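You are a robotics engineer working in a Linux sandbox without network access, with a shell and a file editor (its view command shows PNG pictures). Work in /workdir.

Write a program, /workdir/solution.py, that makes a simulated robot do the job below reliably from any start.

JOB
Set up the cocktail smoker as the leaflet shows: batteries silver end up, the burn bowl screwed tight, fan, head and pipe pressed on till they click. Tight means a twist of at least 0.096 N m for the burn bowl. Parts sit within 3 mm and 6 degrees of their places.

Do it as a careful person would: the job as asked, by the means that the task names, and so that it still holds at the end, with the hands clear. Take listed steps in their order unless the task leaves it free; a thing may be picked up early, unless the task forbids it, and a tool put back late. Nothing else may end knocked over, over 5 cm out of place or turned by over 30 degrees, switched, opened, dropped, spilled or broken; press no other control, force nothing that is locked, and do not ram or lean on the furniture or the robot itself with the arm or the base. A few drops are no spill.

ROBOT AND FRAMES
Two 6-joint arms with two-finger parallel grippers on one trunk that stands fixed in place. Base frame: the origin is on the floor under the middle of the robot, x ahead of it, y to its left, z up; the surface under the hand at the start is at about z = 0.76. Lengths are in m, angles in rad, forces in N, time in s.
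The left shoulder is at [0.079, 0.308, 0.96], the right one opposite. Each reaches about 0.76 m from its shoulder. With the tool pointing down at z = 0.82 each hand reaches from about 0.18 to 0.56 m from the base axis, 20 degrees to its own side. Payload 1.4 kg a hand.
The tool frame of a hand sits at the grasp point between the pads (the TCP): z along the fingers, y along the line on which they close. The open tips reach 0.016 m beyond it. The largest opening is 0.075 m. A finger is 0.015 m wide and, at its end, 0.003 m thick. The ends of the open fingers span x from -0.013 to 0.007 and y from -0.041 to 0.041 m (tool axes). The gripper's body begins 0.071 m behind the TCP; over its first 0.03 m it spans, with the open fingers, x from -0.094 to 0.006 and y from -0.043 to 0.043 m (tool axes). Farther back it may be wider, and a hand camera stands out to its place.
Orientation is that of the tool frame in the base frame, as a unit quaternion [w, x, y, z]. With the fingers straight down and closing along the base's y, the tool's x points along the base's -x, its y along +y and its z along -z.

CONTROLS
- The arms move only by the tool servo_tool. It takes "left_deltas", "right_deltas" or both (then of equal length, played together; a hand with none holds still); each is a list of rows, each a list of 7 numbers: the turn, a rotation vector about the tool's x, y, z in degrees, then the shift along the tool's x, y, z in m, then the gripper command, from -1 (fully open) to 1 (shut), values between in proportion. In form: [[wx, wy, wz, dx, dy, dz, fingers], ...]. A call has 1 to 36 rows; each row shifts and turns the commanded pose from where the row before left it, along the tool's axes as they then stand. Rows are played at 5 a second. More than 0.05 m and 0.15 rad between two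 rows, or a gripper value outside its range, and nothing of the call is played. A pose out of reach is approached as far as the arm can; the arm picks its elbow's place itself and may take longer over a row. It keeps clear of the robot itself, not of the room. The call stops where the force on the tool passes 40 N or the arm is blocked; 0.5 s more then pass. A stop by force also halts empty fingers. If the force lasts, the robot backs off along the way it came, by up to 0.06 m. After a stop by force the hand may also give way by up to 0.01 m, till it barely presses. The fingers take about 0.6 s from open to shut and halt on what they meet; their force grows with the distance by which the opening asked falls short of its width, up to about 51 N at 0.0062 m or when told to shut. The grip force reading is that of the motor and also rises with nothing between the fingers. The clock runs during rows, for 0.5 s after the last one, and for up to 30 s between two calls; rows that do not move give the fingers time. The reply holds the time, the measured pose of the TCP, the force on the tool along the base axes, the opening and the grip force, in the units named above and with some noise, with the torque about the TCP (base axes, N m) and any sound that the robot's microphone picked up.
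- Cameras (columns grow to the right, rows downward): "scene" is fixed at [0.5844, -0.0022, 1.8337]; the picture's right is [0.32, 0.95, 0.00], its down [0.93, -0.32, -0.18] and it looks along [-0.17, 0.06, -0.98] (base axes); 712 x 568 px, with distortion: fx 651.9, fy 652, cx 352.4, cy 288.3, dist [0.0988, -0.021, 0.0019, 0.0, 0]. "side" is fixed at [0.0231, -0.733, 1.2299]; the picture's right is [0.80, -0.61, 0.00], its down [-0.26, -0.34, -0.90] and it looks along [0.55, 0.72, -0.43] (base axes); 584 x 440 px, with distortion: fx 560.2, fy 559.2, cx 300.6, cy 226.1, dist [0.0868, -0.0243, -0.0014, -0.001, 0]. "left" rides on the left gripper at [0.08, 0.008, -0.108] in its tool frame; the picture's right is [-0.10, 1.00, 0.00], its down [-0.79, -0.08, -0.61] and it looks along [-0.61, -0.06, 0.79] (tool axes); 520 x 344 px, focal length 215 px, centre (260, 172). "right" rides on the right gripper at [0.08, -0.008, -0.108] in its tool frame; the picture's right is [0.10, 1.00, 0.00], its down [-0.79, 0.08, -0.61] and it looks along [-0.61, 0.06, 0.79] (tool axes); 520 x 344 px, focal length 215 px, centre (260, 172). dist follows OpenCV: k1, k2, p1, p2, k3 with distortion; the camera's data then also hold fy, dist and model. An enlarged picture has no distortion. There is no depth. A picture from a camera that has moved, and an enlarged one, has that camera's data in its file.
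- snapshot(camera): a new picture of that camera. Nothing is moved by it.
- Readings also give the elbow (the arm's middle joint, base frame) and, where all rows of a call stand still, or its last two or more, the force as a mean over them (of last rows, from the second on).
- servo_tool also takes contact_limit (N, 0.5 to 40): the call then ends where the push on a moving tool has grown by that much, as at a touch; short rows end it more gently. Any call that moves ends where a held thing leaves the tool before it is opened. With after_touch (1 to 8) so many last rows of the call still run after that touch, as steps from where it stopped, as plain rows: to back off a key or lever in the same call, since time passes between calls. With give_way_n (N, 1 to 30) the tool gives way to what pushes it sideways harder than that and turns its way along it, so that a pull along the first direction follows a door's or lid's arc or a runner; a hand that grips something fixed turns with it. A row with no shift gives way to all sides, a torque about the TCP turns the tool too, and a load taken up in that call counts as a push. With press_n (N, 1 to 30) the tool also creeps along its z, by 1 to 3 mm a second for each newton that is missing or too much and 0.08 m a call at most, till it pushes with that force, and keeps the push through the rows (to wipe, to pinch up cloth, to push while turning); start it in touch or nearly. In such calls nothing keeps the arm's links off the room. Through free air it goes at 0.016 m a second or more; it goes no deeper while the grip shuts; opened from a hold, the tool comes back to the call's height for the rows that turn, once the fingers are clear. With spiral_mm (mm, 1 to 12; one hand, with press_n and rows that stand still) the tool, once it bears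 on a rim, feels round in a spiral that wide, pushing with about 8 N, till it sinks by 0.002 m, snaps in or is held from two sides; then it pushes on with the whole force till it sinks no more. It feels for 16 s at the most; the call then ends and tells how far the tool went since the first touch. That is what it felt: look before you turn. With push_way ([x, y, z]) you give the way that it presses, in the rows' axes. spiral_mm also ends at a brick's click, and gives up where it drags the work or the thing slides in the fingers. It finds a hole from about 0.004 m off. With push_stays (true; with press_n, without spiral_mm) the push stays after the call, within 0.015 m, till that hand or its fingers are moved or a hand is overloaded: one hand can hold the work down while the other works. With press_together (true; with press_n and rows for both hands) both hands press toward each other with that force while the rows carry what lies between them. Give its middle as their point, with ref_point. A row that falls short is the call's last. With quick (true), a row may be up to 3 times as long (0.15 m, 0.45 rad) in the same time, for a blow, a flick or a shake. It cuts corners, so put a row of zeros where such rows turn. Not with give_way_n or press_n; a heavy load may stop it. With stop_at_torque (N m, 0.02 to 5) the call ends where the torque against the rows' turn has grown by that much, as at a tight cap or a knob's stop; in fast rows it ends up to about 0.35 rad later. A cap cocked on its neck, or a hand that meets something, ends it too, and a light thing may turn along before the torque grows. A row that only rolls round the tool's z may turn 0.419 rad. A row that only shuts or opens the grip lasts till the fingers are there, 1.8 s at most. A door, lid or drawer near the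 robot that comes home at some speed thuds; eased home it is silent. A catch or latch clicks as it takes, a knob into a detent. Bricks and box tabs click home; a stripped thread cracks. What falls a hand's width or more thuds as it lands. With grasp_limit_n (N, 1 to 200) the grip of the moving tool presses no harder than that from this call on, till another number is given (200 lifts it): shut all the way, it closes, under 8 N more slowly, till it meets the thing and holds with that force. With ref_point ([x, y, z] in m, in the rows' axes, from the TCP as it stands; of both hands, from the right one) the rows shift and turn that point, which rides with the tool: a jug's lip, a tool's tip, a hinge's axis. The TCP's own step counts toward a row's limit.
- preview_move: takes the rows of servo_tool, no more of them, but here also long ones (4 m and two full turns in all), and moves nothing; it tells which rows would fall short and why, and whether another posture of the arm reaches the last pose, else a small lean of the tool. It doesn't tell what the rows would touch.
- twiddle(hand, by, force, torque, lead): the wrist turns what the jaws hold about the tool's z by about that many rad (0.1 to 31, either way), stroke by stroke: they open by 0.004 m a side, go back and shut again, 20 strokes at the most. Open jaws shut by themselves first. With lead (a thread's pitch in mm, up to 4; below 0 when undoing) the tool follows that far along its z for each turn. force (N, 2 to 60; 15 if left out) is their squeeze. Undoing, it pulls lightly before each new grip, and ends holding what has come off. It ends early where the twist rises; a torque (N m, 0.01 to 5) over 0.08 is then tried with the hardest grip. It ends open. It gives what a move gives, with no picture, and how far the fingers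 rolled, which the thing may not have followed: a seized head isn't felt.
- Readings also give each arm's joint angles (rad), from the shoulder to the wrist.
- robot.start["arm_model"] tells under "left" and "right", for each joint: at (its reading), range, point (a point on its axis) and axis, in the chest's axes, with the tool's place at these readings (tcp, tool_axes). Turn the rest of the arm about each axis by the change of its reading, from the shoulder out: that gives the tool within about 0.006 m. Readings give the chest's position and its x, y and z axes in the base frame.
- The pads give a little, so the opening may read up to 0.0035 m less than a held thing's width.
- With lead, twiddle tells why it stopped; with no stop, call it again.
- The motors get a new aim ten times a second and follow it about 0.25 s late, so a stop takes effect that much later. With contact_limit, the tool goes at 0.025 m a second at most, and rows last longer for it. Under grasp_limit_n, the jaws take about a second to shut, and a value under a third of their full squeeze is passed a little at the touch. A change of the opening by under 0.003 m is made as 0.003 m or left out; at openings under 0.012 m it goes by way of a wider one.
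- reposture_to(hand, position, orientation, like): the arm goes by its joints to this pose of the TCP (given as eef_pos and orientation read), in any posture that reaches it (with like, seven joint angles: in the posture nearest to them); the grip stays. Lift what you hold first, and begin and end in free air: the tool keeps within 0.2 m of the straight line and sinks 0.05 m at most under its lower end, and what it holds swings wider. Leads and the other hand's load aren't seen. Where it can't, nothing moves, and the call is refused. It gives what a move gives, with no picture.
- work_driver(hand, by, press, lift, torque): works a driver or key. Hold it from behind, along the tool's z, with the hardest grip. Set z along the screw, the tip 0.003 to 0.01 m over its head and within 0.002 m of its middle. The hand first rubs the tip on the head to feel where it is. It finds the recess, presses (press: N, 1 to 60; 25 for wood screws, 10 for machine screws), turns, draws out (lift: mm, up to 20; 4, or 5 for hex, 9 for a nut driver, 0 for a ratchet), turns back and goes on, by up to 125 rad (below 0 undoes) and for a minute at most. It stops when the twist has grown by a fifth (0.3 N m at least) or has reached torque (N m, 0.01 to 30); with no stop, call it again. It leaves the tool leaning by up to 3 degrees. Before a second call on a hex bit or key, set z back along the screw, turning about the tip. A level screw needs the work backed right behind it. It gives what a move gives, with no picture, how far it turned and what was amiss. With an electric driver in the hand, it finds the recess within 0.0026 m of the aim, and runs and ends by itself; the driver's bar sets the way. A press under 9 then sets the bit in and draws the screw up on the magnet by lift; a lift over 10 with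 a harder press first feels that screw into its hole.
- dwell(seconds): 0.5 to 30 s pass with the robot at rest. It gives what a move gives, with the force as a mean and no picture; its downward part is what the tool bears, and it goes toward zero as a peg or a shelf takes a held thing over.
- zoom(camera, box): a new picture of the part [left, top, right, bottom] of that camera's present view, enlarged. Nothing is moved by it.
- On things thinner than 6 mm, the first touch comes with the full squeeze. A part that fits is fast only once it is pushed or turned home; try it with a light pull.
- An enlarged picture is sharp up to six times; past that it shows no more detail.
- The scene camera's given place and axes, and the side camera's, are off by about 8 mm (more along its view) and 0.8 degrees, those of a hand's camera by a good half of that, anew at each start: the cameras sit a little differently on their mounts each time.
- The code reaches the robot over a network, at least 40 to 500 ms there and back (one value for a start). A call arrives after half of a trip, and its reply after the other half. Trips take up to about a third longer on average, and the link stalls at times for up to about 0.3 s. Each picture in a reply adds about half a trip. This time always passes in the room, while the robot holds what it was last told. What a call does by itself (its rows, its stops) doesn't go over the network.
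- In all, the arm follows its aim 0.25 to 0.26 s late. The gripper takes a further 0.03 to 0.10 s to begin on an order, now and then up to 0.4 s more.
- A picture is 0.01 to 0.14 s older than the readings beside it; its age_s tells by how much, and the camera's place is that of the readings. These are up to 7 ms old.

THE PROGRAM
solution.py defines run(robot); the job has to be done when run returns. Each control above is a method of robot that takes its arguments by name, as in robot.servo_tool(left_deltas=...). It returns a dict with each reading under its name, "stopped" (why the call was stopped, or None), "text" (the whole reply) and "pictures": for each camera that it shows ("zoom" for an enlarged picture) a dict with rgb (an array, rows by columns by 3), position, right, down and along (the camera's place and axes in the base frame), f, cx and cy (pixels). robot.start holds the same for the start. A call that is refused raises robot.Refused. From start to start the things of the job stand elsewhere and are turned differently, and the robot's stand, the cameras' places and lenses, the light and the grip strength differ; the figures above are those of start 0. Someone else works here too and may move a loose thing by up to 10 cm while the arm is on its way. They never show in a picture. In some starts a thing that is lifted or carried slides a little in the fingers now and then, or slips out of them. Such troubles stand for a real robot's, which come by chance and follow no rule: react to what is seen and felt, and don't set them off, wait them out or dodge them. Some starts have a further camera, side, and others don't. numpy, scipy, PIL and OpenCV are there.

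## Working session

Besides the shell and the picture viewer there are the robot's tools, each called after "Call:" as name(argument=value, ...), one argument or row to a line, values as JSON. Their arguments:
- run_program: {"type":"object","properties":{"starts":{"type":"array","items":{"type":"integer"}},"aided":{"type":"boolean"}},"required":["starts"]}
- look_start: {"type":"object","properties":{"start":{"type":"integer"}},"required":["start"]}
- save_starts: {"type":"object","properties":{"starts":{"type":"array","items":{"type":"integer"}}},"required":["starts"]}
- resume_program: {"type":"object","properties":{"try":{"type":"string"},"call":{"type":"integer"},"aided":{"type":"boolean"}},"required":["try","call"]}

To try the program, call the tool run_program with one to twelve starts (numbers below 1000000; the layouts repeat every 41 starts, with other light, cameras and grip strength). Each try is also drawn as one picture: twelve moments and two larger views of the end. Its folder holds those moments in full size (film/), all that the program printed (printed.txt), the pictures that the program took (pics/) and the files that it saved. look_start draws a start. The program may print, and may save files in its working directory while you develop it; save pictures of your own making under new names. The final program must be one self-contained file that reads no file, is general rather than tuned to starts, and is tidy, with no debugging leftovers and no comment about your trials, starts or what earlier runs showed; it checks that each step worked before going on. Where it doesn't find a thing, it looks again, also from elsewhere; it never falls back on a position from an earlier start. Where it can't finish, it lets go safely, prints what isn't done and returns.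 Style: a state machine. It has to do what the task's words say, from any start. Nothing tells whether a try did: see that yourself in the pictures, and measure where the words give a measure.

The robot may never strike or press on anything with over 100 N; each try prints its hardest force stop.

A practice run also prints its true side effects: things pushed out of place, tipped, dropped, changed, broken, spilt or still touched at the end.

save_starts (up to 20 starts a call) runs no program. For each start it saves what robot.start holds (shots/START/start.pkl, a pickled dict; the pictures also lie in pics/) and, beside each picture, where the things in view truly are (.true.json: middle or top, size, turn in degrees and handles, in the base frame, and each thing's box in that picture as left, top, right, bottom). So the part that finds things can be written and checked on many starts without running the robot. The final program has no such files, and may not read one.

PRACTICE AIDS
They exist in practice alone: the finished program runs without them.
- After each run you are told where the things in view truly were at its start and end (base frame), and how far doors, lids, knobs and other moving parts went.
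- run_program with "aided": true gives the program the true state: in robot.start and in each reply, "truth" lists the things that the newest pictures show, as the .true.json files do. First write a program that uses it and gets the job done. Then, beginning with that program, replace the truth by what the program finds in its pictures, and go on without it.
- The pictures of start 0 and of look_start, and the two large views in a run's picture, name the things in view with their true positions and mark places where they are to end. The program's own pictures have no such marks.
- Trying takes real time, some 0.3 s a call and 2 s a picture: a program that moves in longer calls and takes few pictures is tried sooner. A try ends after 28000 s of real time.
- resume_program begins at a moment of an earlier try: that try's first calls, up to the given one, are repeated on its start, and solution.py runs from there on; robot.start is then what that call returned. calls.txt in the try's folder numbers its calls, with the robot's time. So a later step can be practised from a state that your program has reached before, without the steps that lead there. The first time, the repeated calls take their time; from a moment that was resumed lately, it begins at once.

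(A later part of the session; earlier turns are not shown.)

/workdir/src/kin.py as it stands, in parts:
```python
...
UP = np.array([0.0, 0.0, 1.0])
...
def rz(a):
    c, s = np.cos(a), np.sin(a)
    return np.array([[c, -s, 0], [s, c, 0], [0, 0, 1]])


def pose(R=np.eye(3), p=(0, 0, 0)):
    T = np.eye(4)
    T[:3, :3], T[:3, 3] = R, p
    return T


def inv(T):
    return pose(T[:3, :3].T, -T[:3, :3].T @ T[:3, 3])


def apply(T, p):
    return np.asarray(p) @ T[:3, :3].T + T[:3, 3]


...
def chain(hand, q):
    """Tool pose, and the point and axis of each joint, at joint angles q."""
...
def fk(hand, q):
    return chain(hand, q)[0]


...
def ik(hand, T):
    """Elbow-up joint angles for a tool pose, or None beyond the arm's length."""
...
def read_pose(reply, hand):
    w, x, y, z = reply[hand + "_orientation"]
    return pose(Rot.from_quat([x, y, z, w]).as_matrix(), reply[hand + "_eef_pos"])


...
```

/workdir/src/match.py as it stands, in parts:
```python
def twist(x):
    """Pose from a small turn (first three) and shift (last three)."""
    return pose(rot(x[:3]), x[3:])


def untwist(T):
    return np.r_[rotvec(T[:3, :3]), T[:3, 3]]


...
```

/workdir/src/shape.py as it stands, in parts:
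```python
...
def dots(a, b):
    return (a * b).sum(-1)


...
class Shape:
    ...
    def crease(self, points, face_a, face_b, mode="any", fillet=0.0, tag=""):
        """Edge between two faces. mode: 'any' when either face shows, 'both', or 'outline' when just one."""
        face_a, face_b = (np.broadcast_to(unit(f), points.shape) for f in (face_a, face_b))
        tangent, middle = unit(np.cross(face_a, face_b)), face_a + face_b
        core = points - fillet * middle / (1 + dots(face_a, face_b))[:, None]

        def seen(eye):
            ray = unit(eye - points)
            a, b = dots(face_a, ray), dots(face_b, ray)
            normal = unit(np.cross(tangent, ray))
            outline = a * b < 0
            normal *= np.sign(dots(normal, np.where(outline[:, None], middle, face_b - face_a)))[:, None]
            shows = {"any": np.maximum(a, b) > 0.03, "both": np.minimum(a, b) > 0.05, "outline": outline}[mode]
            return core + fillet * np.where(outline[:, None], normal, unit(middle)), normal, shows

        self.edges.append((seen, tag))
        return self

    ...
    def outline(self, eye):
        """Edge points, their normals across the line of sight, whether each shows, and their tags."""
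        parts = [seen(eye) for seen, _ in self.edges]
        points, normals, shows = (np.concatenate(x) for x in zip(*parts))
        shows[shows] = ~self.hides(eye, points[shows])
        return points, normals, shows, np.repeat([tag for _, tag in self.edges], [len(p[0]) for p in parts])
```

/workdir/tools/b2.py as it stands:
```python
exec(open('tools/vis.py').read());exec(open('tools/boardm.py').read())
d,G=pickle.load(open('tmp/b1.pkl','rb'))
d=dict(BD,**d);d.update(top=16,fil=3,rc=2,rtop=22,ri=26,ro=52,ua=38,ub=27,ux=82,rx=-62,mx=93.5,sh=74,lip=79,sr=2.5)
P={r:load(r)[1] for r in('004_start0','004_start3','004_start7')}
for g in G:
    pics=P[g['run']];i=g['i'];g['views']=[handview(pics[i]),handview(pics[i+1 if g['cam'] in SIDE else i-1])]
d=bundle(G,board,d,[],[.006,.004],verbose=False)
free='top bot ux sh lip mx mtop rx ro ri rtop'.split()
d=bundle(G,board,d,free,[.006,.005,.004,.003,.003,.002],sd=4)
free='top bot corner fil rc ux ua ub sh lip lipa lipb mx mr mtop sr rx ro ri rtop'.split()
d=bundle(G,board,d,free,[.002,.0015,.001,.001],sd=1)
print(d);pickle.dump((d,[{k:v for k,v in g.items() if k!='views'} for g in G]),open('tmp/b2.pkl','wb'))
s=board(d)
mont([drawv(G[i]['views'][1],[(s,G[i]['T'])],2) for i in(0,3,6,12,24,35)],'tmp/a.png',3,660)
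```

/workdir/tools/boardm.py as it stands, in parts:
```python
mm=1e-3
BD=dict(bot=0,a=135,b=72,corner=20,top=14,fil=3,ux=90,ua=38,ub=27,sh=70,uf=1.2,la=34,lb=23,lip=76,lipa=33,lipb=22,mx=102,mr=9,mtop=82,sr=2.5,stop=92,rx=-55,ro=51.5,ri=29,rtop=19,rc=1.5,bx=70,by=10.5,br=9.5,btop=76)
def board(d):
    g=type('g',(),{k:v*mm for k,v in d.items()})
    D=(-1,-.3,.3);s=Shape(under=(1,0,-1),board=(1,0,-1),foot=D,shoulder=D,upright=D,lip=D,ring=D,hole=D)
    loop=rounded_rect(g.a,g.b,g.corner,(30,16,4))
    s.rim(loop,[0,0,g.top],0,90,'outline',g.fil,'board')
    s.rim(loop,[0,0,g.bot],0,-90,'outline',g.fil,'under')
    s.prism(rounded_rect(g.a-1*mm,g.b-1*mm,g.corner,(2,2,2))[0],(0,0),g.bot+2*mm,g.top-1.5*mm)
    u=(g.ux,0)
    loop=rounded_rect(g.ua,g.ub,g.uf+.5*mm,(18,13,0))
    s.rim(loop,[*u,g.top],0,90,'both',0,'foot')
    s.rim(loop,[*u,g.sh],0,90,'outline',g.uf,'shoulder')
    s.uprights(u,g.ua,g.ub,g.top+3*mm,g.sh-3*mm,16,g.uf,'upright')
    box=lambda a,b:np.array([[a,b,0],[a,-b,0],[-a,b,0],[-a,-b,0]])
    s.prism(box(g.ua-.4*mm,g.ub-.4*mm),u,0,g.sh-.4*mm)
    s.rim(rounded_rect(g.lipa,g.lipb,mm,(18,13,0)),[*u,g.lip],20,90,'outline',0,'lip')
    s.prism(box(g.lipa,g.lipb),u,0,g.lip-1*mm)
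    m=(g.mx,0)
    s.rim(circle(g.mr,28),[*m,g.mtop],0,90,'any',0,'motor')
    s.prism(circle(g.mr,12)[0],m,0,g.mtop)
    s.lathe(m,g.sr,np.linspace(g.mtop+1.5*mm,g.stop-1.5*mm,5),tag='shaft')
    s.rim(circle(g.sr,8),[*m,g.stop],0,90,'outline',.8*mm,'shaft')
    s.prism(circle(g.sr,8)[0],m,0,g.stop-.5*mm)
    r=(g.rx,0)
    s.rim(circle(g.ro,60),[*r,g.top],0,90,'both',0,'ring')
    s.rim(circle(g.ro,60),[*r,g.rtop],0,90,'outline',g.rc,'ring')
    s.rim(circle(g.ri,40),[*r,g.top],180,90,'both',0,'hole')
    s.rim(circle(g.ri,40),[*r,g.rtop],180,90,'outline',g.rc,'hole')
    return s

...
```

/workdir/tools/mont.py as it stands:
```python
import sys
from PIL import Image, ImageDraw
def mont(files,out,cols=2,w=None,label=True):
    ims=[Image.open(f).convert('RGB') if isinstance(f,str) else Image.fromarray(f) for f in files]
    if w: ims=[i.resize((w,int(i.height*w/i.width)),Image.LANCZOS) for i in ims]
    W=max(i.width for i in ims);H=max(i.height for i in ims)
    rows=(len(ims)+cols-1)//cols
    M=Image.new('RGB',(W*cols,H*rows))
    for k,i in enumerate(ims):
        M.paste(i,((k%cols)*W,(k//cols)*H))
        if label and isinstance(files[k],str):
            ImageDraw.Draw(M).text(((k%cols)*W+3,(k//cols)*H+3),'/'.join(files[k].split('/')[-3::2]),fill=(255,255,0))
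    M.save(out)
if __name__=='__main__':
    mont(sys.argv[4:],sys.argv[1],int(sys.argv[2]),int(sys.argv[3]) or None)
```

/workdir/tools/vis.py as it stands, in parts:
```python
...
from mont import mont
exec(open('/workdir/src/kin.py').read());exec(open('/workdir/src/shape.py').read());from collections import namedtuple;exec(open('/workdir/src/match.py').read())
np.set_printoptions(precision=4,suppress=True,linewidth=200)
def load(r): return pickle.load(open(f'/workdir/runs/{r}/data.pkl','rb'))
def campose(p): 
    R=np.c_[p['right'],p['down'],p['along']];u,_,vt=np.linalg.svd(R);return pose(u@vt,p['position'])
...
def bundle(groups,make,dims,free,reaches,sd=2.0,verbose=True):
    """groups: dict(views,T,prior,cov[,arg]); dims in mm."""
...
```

View /workdir/tmp/a.png

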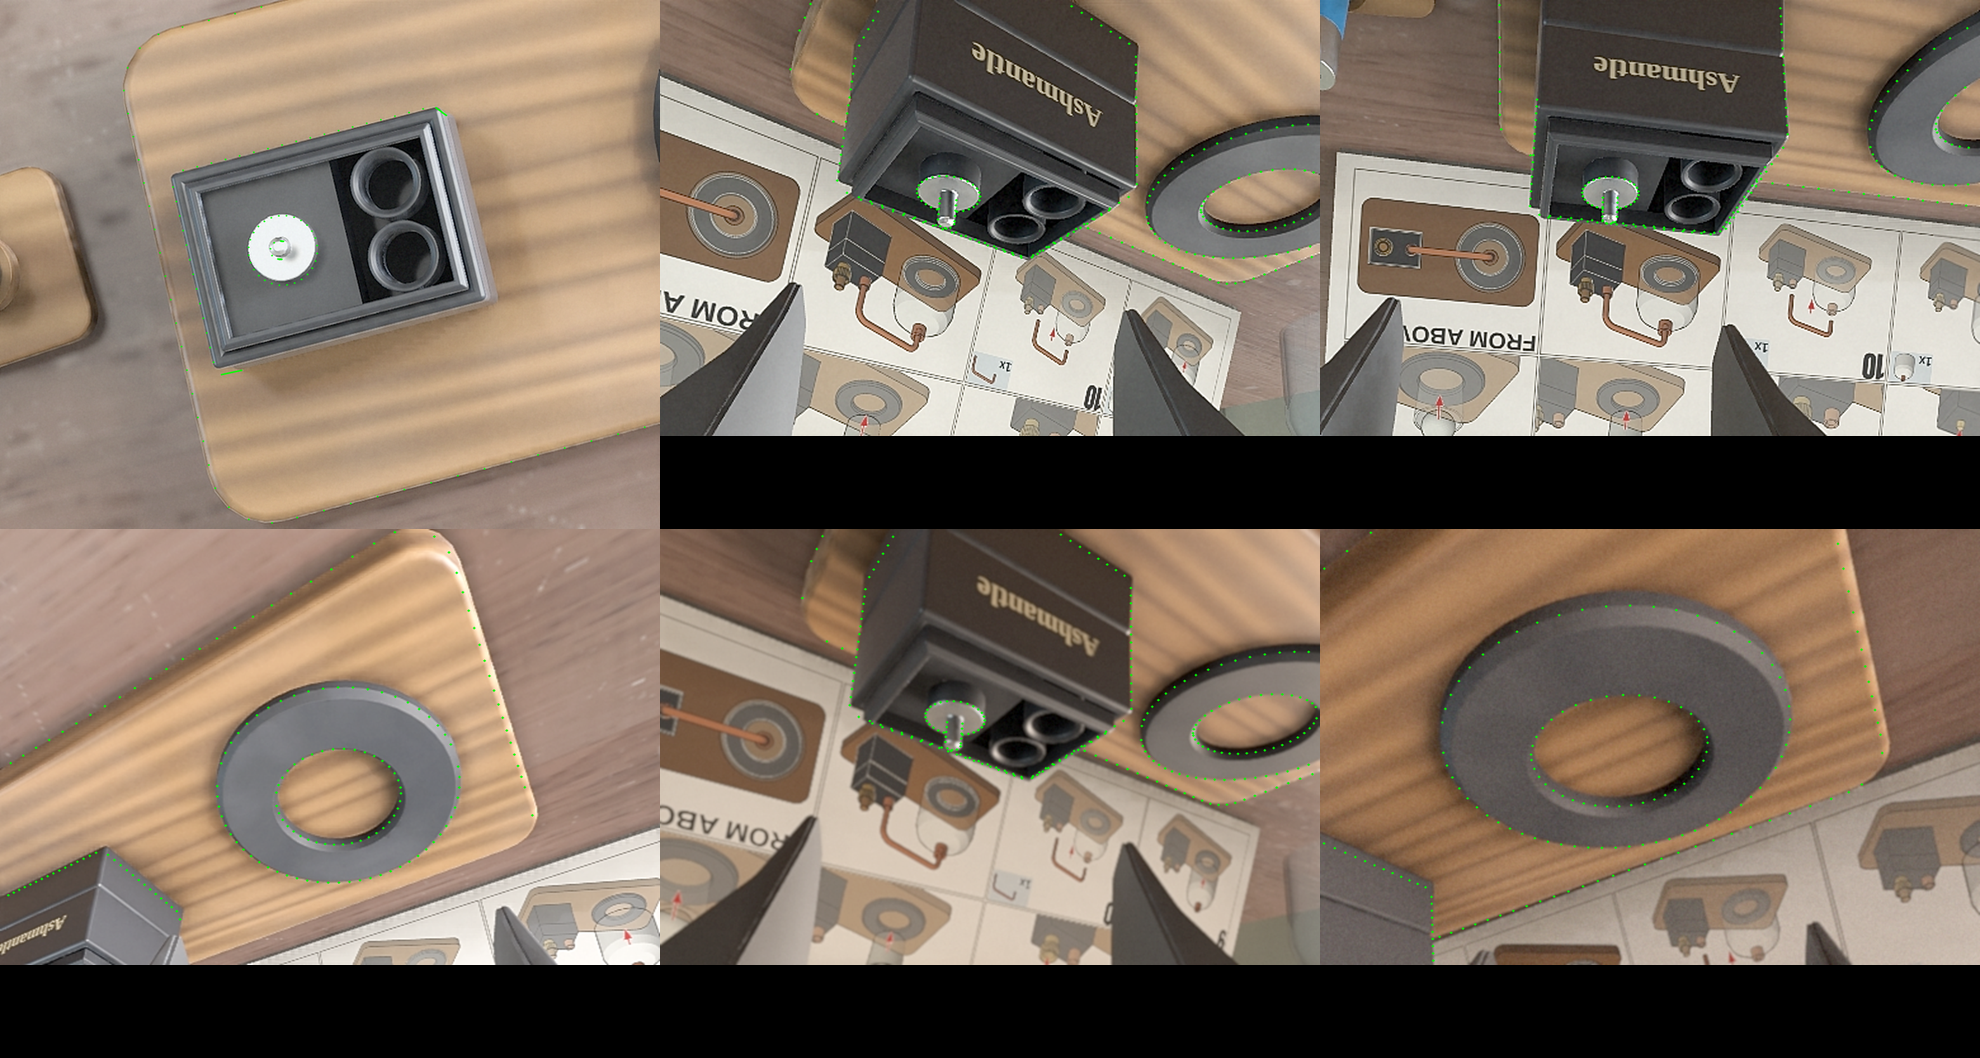

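```bash
cd /workdir; python3 - <<'E'
s=open('src/shape.py').read()
s=s.replace("normal *= np.sign(dots(normal, np.where(outline[:, None], middle, face_b - face_a)))[:, None]","normal *= np.sign(dots(normal, np.where(outline[:, None], middle, face_a - face_b)))[:, None]")
s=s.replace('''mode: 'any' when either face shows, 'both', or 'outline' when just one."""''','''It counts where "any" face shows, "both" do, or one alone ("outline")."""''')
open('src/shape.py','w').write(s)
s=open('tools/boardm.py').read()
s=s.replace("u=(g.ux,0)","u=(g.ux,g.uy)").replace("m=(g.mx,0)","m=(g.mx,g.my)").replace("r=(g.rx,0)","r=(g.rx,g.ry)").replace("BD=dict(","BD=dict(uy=0,my=0,ry=0,")
open('tools/boardm.py','w').write(s)
E
sed -i "s/rx ro ri rtop'/rx ro ri rtop uy my ry'/" tools/b2.py; time python3 tools/b2.py
```

```text
top=19.91(0.11) bot=1.32(0.22) ux=81.70(0.06) sh=76.41(0.10) lip=79.78(0.10) mx=93.33(0.08) mtop=82.06(0.10) rx=-62.84(0.05) ro=51.27(0.04) ri=25.68(0.03) rtop=25.55(0.12) uy=0.09(0.07) my=0.12(0.10) ry=0.22(0.06)
{'hole': 0.86, 'upright': 0.81, 'board': 0.81, 'foot': 0.91, 'motor': 0.89, 'shaft': 0.79, 'shoulder': 0.71, 'ring': 0.91, 'under': 0.76, 'lip': 0.86} support [0.41 0.79 0.86 0.91]
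top=19.59(0.11) bot=1.56(0.24) corner=17.64(0.19) fil=1.76(0.15) rc=3.24(0.32) ux=81.88(0.06) ua=38.15(0.03) ub=27.27(0.03) sh=76.14(0.10) lip=80.04(0.13) lipa=32.90(0.12) lipb=21.36(0.12) mx=93.62(0.08) mr=9.28(0.03) mtop=82.02(0.09) sr=2.52(0.03) rx=-63.30(0.05) ro=51.54(0.04) ri=25.79(0.04) rtop=25.94(0.19) uy=0.31(0.07) my=0.17(0.10) ry=0.43(0.06)
{'hole': 0.86, 'upright': 0.82, 'board': 0.83, 'motor': 0.89, 'shaft': 0.79, 'shoulder': 0.7, 'ring': 0.92, 'under': 0.78, 'foot': 0.92, 'lip': 0.87} support [0.42 0.8  0.87 0.93]
{'uy': 0.31, 'my': 0.17, 'ry': 0.43, 'bot': 1.56, 'a': 135.0, 'b': 72.0, 'corner': 17.64, 'top': 19.59, 'fil': 1.76, 'ux': 81.88, 'ua': 38.15, 'ub': 27.27, 'sh': 76.14, 'uf': 1.2, 'la': 34.0, 'lb': 23.0, 'lip': 80.04, 'lipa': 32.9, 'lipb': 21.36, 'mx': 93.62, 'mr': 9.28, 'mtop': 82.02, 'sr': 2.52, 'stop': 92.0, 'rx': -63.3, 'ro': 51.54, 'ri': 25.79, 'rtop': 25.94, 'rc': 3.24, 'bx': 70.0, 'by': 10.5, 'br': 9.5, 'btop': 76.0}
real	0m41.103s
user	0m40.569s
sys	0m0.672s
```

View /workdir/tmp/a.png

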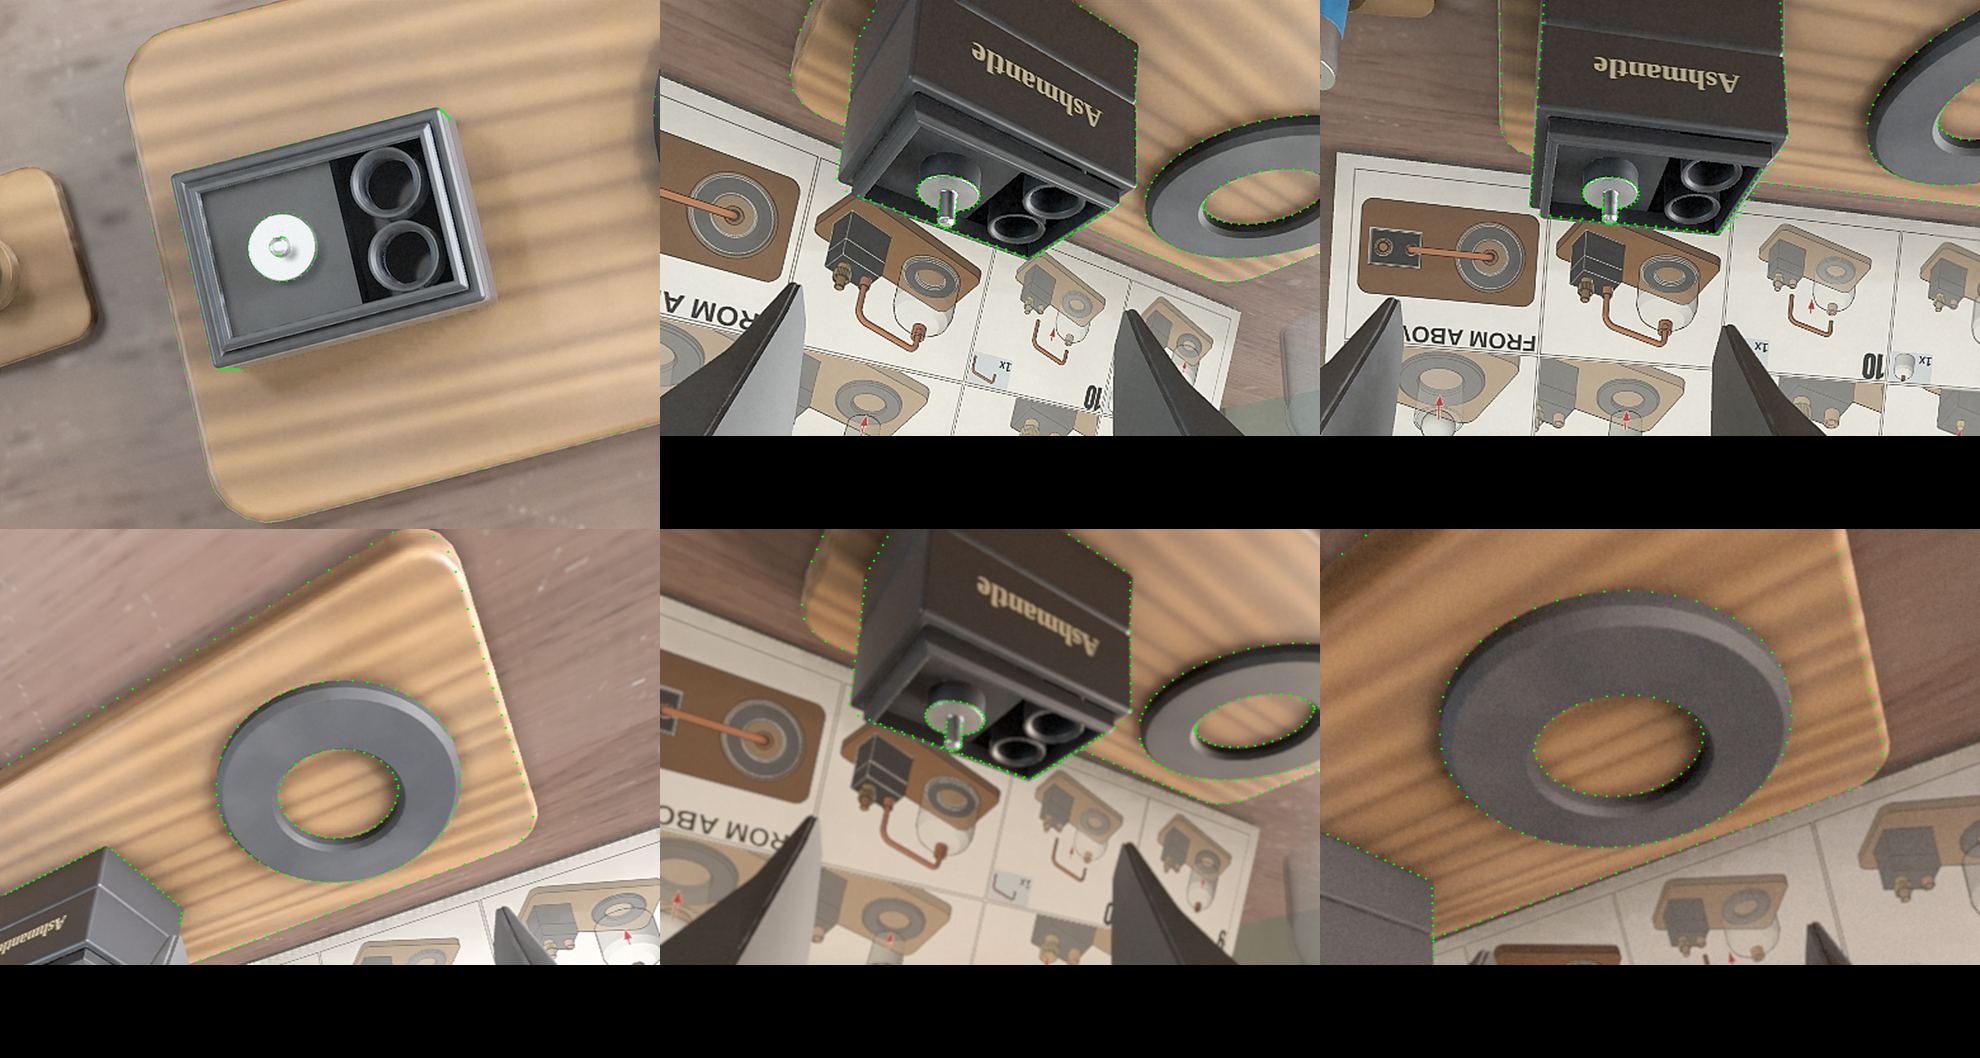

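```bash
cd /workdir; cat > tools/err1.py <<'E'
exec(open('tools/vis.py').read())
d,G=pickle.load(open('tmp/b2.pkl','rb'))
P={r:load(r)[1] for r in('004_start0','004_start3','004_start7')}
for r in P:
  for h in('right','left'):
    gs=[g for g in G if g['run']==r and g['cam']==h and g['support']>.7]
    print(r,h,len(gs))
    obs=[]
    for g in gs:
        Tr=read_pose(g['read'],h);cam=campose(P[r][g['i']]);M=inv(Tr)@cam
        CB=inv(g['T']@pose(p=[0,0,.0016]))@cam   # camera in board
        E=inv(Tr)@g['B']@CB@inv(M);x=untwist(E)
        obs.append((ik(h,Tr),M,CB))
        if r!='004_start3': print('  ',np.round(ik(h,Tr),2),'rot',np.round(np.degrees(x[:3]),1),'mm',np.round(x[3:]*1e3,1),round(g['support'],2))
    B=gs[0]['B']
    def res(z,mode):
        out=[]
        for q,M,CB in obs:
            Bt=B@pose(rz(z[0]),[z[1],z[2],0])
            Tt=fk(h,q+(z[9:15] if mode else 0))@twist(z[3:9])
            x=untwist(inv(Tt)@Bt@CB@inv(M));out+=list(np.degrees(x[:3])/.3)+list(x[3:]*1e3)
        return np.r_[out,z[0]/.005,z[1:3]/.0005,z[3:6]/.1,z[6:9]/.01,z[9:15]/.05]
    for mode in(0,1):
        z=least_squares(res,np.zeros(15),args=(mode,)).x;e=res(z,mode)[:6*len(obs)].reshape(-1,6)
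        print(' mode',mode,'rms deg',np.round(e[:,:3].std(0)*.3,2),'mm',np.round(e[:,3:].std(0),2),'tool',np.round(np.degrees(z[3:6]),1),np.round(z[6:9]*1e3,1),'joints',np.round(np.degrees(z[9:15]),1))
E
python3 tools/err1.py
```

```text
004_start0 right 10
   [ 0.43  0.54  1.19  1.24  1.56 -0.  ] rot [ 1.1 -1.9  0.7] mm [-1.7 10.2 -1.4] 0.83
   [0.43 0.54 1.39 0.78 1.57 0.  ] rot [ 1.  -2.   0.7] mm [-1.9 10.9 -1.7] 0.89
   [0.43 0.53 1.55 0.46 1.57 0.  ] rot [ 0.9 -1.9  0.6] mm [-2.4 10.4 -3. ] 0.87
   [0.43 0.45 1.82 0.11 1.57 0.  ] rot [ 0.8 -1.9  0.4] mm [-3.3 10.4 -4.7] 0.87
   [ 0.37  0.47  1.59  0.53  1.3  -0.41] rot [ 1.6 -1.  -0.1] mm [-4.1 11.8 -1.7] 0.9
   [0.49 0.47 1.58 0.54 1.84 0.41] rot [-0.  -2.2  1.3] mm [-1.7  9.8 -5.1] 0.84
   [ 0.4   0.5   1.33  1.08  1.3  -0.86] rot [2.1 0.4 0.1] mm [-5.9  9.6 -0.6] 0.84
   [0.46 0.51 1.33 1.08 1.83 0.87] rot [-1.2 -2.3  1.5] mm [ 1.   9.5 -3.3] 0.88
   [0.43 0.44 1.66 0.18 1.58 0.01] rot [ 1.2 -1.6  0.5] mm [-4.4 13.8 -8. ] 0.87
   [ 0.43  0.4   1.45  1.31  1.57 -0.  ] rot [ 1.3 -2.2  0.9] mm [-1.1 11.6  1.2] 0.88
 mode 0 rms deg [0.88 0.76 0.47] mm [1.15 1.28 2.1 ] tool [ 0.7 -1.7  0.3] [-3.6  8.9 -2.3] joints [0. 0. 0. 0. 0. 0.]
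 mode 1 rms deg [0.12 0.15 0.22] mm [0.49 0.97 1.05] tool [-0.4  0.3  0.5] [-1.   6.3  0.6] joints [ 1.  -1.9  2.6 -2.8  1.6  0.5]
004_start0 left 10
   [0.45 0.62 1.07 1.28 1.57 0.01] rot [0.1 4.5 0.7] mm [8.5 5.3 0.3] 0.88
   [0.45 0.62 1.27 0.83 1.57 0.  ] rot [0.1 4.3 1. ] mm [10.8  6.5  5.7] 0.92
   [0.45 0.6  1.45 0.49 1.57 0.  ] rot [0.1 4.4 1.2] mm [12.8  6.5  7.7] 0.93
   [0.45 0.51 1.72 0.15 1.57 0.  ] rot [0.1 4.3 1.2] mm [14.9  6.8  8.6] 0.9
   [0.5  0.53 1.49 0.56 1.84 0.41] rot [-1.3  4.1  2. ] mm [8.8 8.8 9. ] 0.89
   [ 0.4   0.53  1.49  0.56  1.31 -0.41] rot [1.5 3.6 0.2] mm [13.2  3.2  5.3] 0.91
   [0.47 0.57 1.22 1.11 1.84 0.86] rot [-2.4  3.4  1.8] mm [2.7 8.8 6.3] 0.89
   [ 0.42  0.58  1.21  1.12  1.31 -0.86] rot [2.5 2.2 0.2] mm [12.4 -0.3  3.8] 0.85
   [ 0.45  0.5   1.58  0.2   1.56 -0.01] rot [0.6 4.3 1.2] mm [15.8  8.3 10.3] 0.88
   [ 0.45  0.46  1.36  1.33  1.57 -0.  ] rot [0.3 4.9 0.7] mm [ 7.1  6.1 -6.5] 0.89
 mode 0 rms deg [1.31 0.72 0.54] mm [3.09 2.79 4.69] tool [0.  4.  0.7] [11.   3.8  4.9] joints [0. 0. 0. 0. 0. 0.]
 mode 1 rms deg [0.35 0.19 0.19] mm [0.91 0.9  1.9 ] tool [-0.2  0.2  1.2] [ 3.3 -0.1 -1.3] joints [-0.9  3.3 -4.1  5.  -0.6 -0.3]
004_start3 right 10
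 mode 0 rms deg [1.08 0.56 0.66] mm [1.98 1.26 2.43] tool [ 0.  -2.3 -0.4] [  0.1   5.9 -11.8] joints [0. 0. 0. 0. 0. 0.]
 mode 1 rms deg [0.14 0.15 0.24] mm [0.52 0.89 1.  ] tool [0.2 0.4 0.1] [ 4.1  3.1 -7.1] joints [ 0.7 -2.6  3.1 -3.4  0.2  0.2]
004_start3 left 10
 mode 0 rms deg [1.97 1.62 0.66] mm [4.23 3.26 6.81] tool [-3.4  4.9  0.7] [ 9.3 10.   4.7] joints [0. 0. 0. 0. 0. 0.]
 mode 1 rms deg [0.39 0.35 0.25] mm [1.48 1.17 2.9 ] tool [-0.3 -0.5  0.6] [-0.8  5.  -4.4] joints [ 0.   5.4 -6.8  7.4  3.1 -0.5]
004_start7 right 8
   [0.62 0.78 0.79 1.38 1.57 0.  ] rot [ 1.   2.3 -8.1] mm [ 7.1 -2.6 -7.8] 0.84
   [0.62 0.75 1.06 0.91 1.57 0.  ] rot [ 0.9  2.3 -8.4] mm [ 9.4 -2.4 -4.1] 0.88
   [0.62 0.72 1.26 0.57 1.57 0.  ] rot [ 0.6  2.5 -8.5] mm [11.  -3.6 -2.5] 0.88
   [ 0.57  0.63  1.32  0.62  1.3  -0.4 ] rot [-0.2  2.7 -8. ] mm [10.  -2.3 -3.4] 0.89
   [0.67 0.64 1.31 0.63 1.84 0.41] rot [ 1.5  1.5 -8.9] mm [10.1 -3.5 -3.9] 0.83
   [ 0.6   0.71  1.    1.2   1.31 -0.86] rot [-0.9  2.8 -7.8] mm [ 6.9 -3.  -6.6] 0.84
   [0.62 0.61 1.41 0.27 1.58 0.01] rot [ 0.6  2.4 -8.8] mm [13.3 -0.7 -2.7] 0.87
   [0.62 0.59 1.17 1.4  1.57 0.  ] rot [ 1.1  2.1 -7.9] mm [ 5.5 -2.9 -9.1] 0.88
 mode 0 rms deg [0.75 0.31 0.4 ] mm [2.17 1.04 2.17] tool [ 0.6  2.3 -8.2] [10.  -2.6 -5.4] joints [0. 0. 0. 0. 0. 0.]
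 mode 1 rms deg [0.11 0.13 0.31] mm [0.6  0.89 1.19] tool [-0.3  0.2 -6.3] [  5.8  -1.9 -11.7] joints [ 0.5  2.4 -2.6  2.3  1.5 -1.7]
004_start7 left 10
   [ 0.27  0.29  1.55  1.13  1.56 -0.  ] rot [ 1.8 -4.2  1.3] mm [ 2.4 -5.5 -1.4] 0.91
   [0.27 0.3  1.72 0.68 1.57 0.  ] rot [ 1.6 -4.2  1.6] mm [-0.3 -4.4 -4. ] 0.87
   [0.27 0.3  1.86 0.37 1.57 0.  ] rot [ 1.8 -4.1  1.9] mm [-2.  -3.8 -6.2] 0.89
   [0.27 0.24 2.09 0.04 1.57 0.  ] rot [ 1.6 -4.5  1.9] mm [-2.4 -3.  -8.3] 0.89
   [0.33 0.24 1.89 0.45 1.84 0.42] rot [ 3.2 -3.3  0.6] mm [ 1.3 -3.5 -6. ] 0.88
   [ 0.2   0.25  1.88  0.46  1.3  -0.42] rot [-0.  -4.4  3. ] mm [-3.1 -3.4 -5.1] 0.9
   [0.3  0.27 1.66 0.99 1.84 0.87] rot [ 4.7 -1.5  0.3] mm [ 5.9 -2.7 -2.8] 0.88
   [ 0.24  0.28  1.66  0.99  1.3  -0.87] rot [-1.9 -4.   3. ] mm [-2.8 -2.1  0.3] 0.87
   [ 0.26  0.23  1.95  0.1   1.56 -0.  ] rot [ 1.7 -2.3  1.6] mm [-7.3 -0.3 -8.2] 0.84
   [ 0.27  0.15  1.75  1.24  1.58 -0.  ] rot [ 1.9 -4.3  1.3] mm [ 3.3 -6.1  0.9] 0.89
 mode 0 rms deg [1.65 0.92 0.88] mm [3.13 1.31 2.46] tool [ 2.1 -3.7  2.4] [-1.9 -1.  -3.3] joints [0. 0. 0. 0. 0. 0.]
 mode 1 rms deg [0.2  0.6  0.23] mm [0.96 1.06 1.15] tool [ 0.5 -0.   1.7] [4.5 0.7 3.3] joints [-0.2 -3.4  3.3 -3.9 -1.7 -0.5]
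```

```bash
cd /workdir
cat > tools/err2.py <<'E'
exec(open('tools/vis.py').read())
d,G=pickle.load(open('tmp/b2.pkl','rb'))
P={r:load(r)[1] for r in('004_start0','004_start3','004_start7')}
def grav(h,q):
    T,pts,ax=chain(h,q)
    ms=[(1,1.5,(pts[1]+pts[2])/2),(2,1.0,(pts[2]+pts[3])/2),(3,.45,(pts[3]+pts[4])/2),(4,.4,pts[4]),(5,.7,apply(T,[-.035,0,-.085]))]
    return np.array([sum(m*9.81*ax[j]@np.cross(c-pts[j],-UP) for k,m,c in ms if k>=j) for j in range(6)])
for r in P:
  for h in('right','left'):
    gs=[g for g in G if g['run']==r and g['cam']==h and g['support']>.7]
    obs=[]
    for g in gs:
        Tr=read_pose(g['read'],h);cam=campose(P[r][g['i']]);M=inv(Tr)@cam;q=ik(h,Tr)
        CB=inv(g['T']@pose(p=[0,0,.0016]))@cam
        obs.append((q,M,CB,grav(h,q),np.tanh((ik(h,P[r][g['i']]['cmd'][h])-q)/.003)))
    B=gs[0]['B']
    def res(z,mode):
        out=[]
        for q,M,CB,tg,sg in obs:
            Bt=B@pose(rz(z[0]),[z[1],z[2],0])
            dq=z[9:15]+(mode&1)*z[15:21]*tg+(mode>>1&1)*z[21:27]*sg+(mode>>2&1)*z[27:33]*(q-obs[0][0])
            Tt=fk(h,q+dq)@twist(z[3:9])
            x=untwist(inv(Tt)@Bt@CB@inv(M));out+=list(np.degrees(x[:3])/.2)+list(x[3:]*1e3/.6)
        return np.r_[out,z[0]/.005,z[1:3]/.0005,z[3:6]/.008,z[6:9]/.005,z[9:15]/.15,z[15:21]/.01,z[21:27]/.005,z[27:33]/.02]
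    print(r,h)
    for mode in(0,1,2,4):
        z=least_squares(res,np.zeros(33),args=(mode,)).x;e=res(z,mode)[:6*len(obs)].reshape(-1,6)
        print(' mode',mode,'deg',np.round(e[:,:3].std(0)*.2,2),'mm',np.round(e[:,3:].std(0)*.6,2),'tool',np.round(np.degrees(z[3:6]),1),np.round(z[6:9]*1e3,1),'joints',np.round(np.degrees(z[9:15]),1),np.round({0:z[:0],1:z[15:21],2:z[21:27],4:z[27:33]}[mode]*1e3,1))
print(np.array([o[3] for o in obs]))
E
python3 tools/err2.py
```

```text
004_start0 right
 mode 0 deg [0.12 0.16 0.21] mm [0.44 0.95 1.06] tool [-0.4  0.2 -0. ] [-1.1  5.8  0.6] joints [ 1.  -1.9  2.5 -2.8  1.6  0.9] []
 mode 1 deg [0.11 0.12 0.2 ] mm [0.35 0.94 0.97] tool [-0.4  0.4 -0. ] [-1.   5.8  1.6] joints [ 1.  -3.6  2.1 -2.8  1.6  0.9] [ 0.   2.7  1.8  2.3 -0.8 -0. ]
 mode 2 deg [0.11 0.13 0.15] mm [0.41 0.47 0.98] tool [-0.4  0.1 -0. ] [-0.8  5.8  0.5] joints [ 1.  -1.8  2.3 -2.6  1.7  1. ] [-4.4  0.   0.9  0.3 -3.4  2.7]
 mode 4 deg [0.12 0.14 0.18] mm [0.36 0.95 0.91] tool [-0.4  0.1 -0. ] [-1.2  5.8  1.6] joints [ 1.  -1.9  2.4 -2.5  1.6  0.9] [-10.3  28.4   5.3  -2.1  -6.4   3.5]
004_start0 left
 mode 0 deg [0.39 0.18 0.21] mm [0.89 0.89 1.78] tool [-0.3  0.1  0. ] [ 3.2 -1.2 -1.4] joints [-0.9  3.4 -4.3  5.2 -0.6 -1.4] []
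 mode 1 deg [0.29 0.22 0.17] mm [1.09 0.69 1.26] tool [-0.2  0.5  0. ] [ 2.7 -1.1 -0.7] joints [-0.9  2.2 -9.5  5.  -0.6 -1.4] [  0.    1.2  19.2 -16.7  -7.9  -0.1]
 mode 2 deg [0.31 0.29 0.15] mm [0.57 0.62 1.07] tool [-0.3  0.2  0. ] [ 4.9 -1.2 -1.3] joints [-0.9  3.5 -4.6  5.2 -0.6 -1.2] [-6.6  1.5  5.7  5.7 -4.2 -2.2]
 mode 4 deg [0.34 0.14 0.14] mm [0.41 0.67 1.48] tool [-0.2  0.3  0. ] [ 3.2 -1.2 -1.4] joints [-0.9  3.5 -4.7  5.3 -0.6 -1.4] [-47.8  34.6  30.   12.9  -2.    1.8]
004_start3 right
 mode 0 deg [0.13 0.14 0.23] mm [0.47 0.85 1.  ] tool [ 0.1  0.4 -0. ] [ 4.   2.9 -7.2] joints [ 0.7 -2.6  3.  -3.4  0.3  0.2] []
 mode 1 deg [0.13 0.14 0.22] mm [0.39 0.86 0.8 ] tool [ 0.1  0.5 -0. ] [ 3.9  2.9 -6.9] joints [ 0.7 -4.9  3.8 -3.6  0.3  0.2] [ 0.   4.2 -1.8  1.5 -1.4 -0. ]
 mode 2 deg [0.15 0.15 0.15] mm [0.39 0.55 0.92] tool [ 0.1  0.4 -0. ] [ 4.2  3.  -7. ] joints [ 0.7 -2.6  3.  -3.3  0.3  0.2] [-2.6  0.9  0.8  0.   0.   3.9]
 mode 4 deg [0.13 0.14 0.19] mm [0.36 0.86 0.73] tool [ 0.1  0.3 -0. ] [ 3.5  2.9 -6.4] joints [ 0.7 -2.6  3.  -3.2  0.3  0.2] [ 3.  36.3  4.5 -0.8 -4.5  6.3]
004_start3 left
 mode 0 deg [0.43 0.33 0.27] mm [1.46 1.17 2.8 ] tool [-0.4 -0.6 -0. ] [-0.7  4.5 -4.5] joints [ 0.   5.4 -7.   7.6  3.2 -0.9] []
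 mode 1 deg [0.32 0.38 0.2 ] mm [1.59 0.93 2.29] tool [-0.3 -0.1 -0. ] [-1.2  4.4 -4.2] joints [  0.    4.3 -13.6   7.3   3.2  -1. ] [  0.    0.9  24.4 -23.4 -19.9  -0.1]
 mode 2 deg [0.41 0.38 0.16] mm [1.32 1.03 2.65] tool [-0.4 -0.6 -0. ] [ 0.3  4.2 -5.3] joints [ 0.1  5.7 -7.3  7.6  3.1 -1.1] [-5.5 -0.1  2.   2.7 -2.7  1. ]
 mode 4 deg [0.39 0.27 0.11] mm [0.79 0.83 2.5 ] tool [-0.3 -0.1 -0. ] [ 0.5  4.3 -5.1] joints [ 0.   5.6 -7.6  7.5  3.2 -1. ] [-52.4  42.3  41.   19.7  20.6   2.7]
004_start7 right
 mode 0 deg [0.13 0.15 0.31] mm [0.58 0.89 1.13] tool [-0.3  0.1 -0. ] [  5.8   3.4 -11.7] joints [ 0.5  2.4 -2.7  2.5  1.4 -8. ] []
 mode 1 deg [0.07 0.1  0.3 ] mm [0.24 0.79 0.65] tool [-0.4  0.4 -0. ] [ 5.7  3.6 -9.1] joints [ 0.5  2.1 -7.2  2.4  1.5 -8. ] [-0.  -0.4 15.8 -7.8 -0.5  0. ]
 mode 2 deg [0.1  0.14 0.28] mm [0.55 0.81 0.91] tool [-0.3  0.2 -0. ] [  5.9   3.5 -11.6] joints [ 0.5  2.3 -2.5  2.3  1.4 -7.9] [-2.  -0.3  2.4  2.4  0.   1.6]
 mode 4 deg [0.08 0.16 0.3 ] mm [0.33 0.76 0.56] tool [-0.4  0.2 -0. ] [  6.    3.7 -10.2] joints [ 0.5  2.5 -3.5  2.7  1.5 -8. ] [-19.2  14.6  24.    2.6  -4.1  -0.8]
004_start7 left
 mode 0 deg [0.22 0.6  0.22] mm [0.94 0.98 1.14] tool [ 0.5 -0.1  0. ] [ 4.4 -0.6  3.3] joints [-0.2 -3.4  3.3 -3.9 -1.8 -2.3] []
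 mode 1 deg [0.18 0.6  0.21] mm [0.88 0.98 0.78] tool [0.5 0.  0. ] [ 4.5 -0.6  4.2] joints [-0.2 -6.6  5.3 -4.1 -1.8 -2.3] [-0.   6.8 -6.1  7.2 -1.4 -0. ]
 mode 2 deg [0.21 0.6  0.14] mm [1.07 0.81 0.98] tool [0.4 0.  0. ] [ 5.  -0.3  3.7] joints [-0.1 -3.4  3.2 -3.8 -1.8 -2.3] [-3.   0.6  1.6  0.  -0.5  2.1]
 mode 4 deg [0.2  0.59 0.19] mm [0.87 0.96 0.94] tool [ 0.5 -0.1  0. ] [ 4.3 -0.6  5.1] joints [-0.2 -3.6  3.2 -3.7 -1.8 -2.3] [14.3 39.   0.7 -6.5 -0.1  5. ]
[[ 0.      7.6902  5.2649  0.1944  0.0041 -0.0005]
 [ 0.      8.0814  5.5601  0.5959 -0.0017  0.0002]
 [ 0.      8.105   5.5916  0.8242  0.0005 -0.0001]
 [ 0.      7.467   5.4106  1.0108 -0.0013  0.    ]
 [ 0.      7.6276  5.555   0.7447 -0.1076 -0.0002]
 [ 0.      7.7001  5.5545  0.7424  0.1087  0.0001]
 [ 0.      7.611   5.3312  0.2958 -0.0995 -0.0001]
 [ 0.      7.6517  5.32    0.2855  0.1    -0.0002]
 [ 0.      7.7583  5.8482  1.1115  0.0029 -0.0001]
 [ 0.      6.2772  4.9818 -0.069  -0.0033  0.0003]]
```

```bash
cd /workdir; ls . src exp tools runs
```

```text
.:
exp
pics
runs
shots
solution.py
src
start0
tmp
tools

exp:
base.py
e1.py
e2.py

runs:
001_start0
003_start0
004_start0
004_start3
004_start7
005_start0

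src:
kin.py
match.py
shape.py

tools:
b1.py
b2.py
boardm.py
dat.py
err1.py
err2.py
kin_test.py
mont.py
stats.py
vis.py
```

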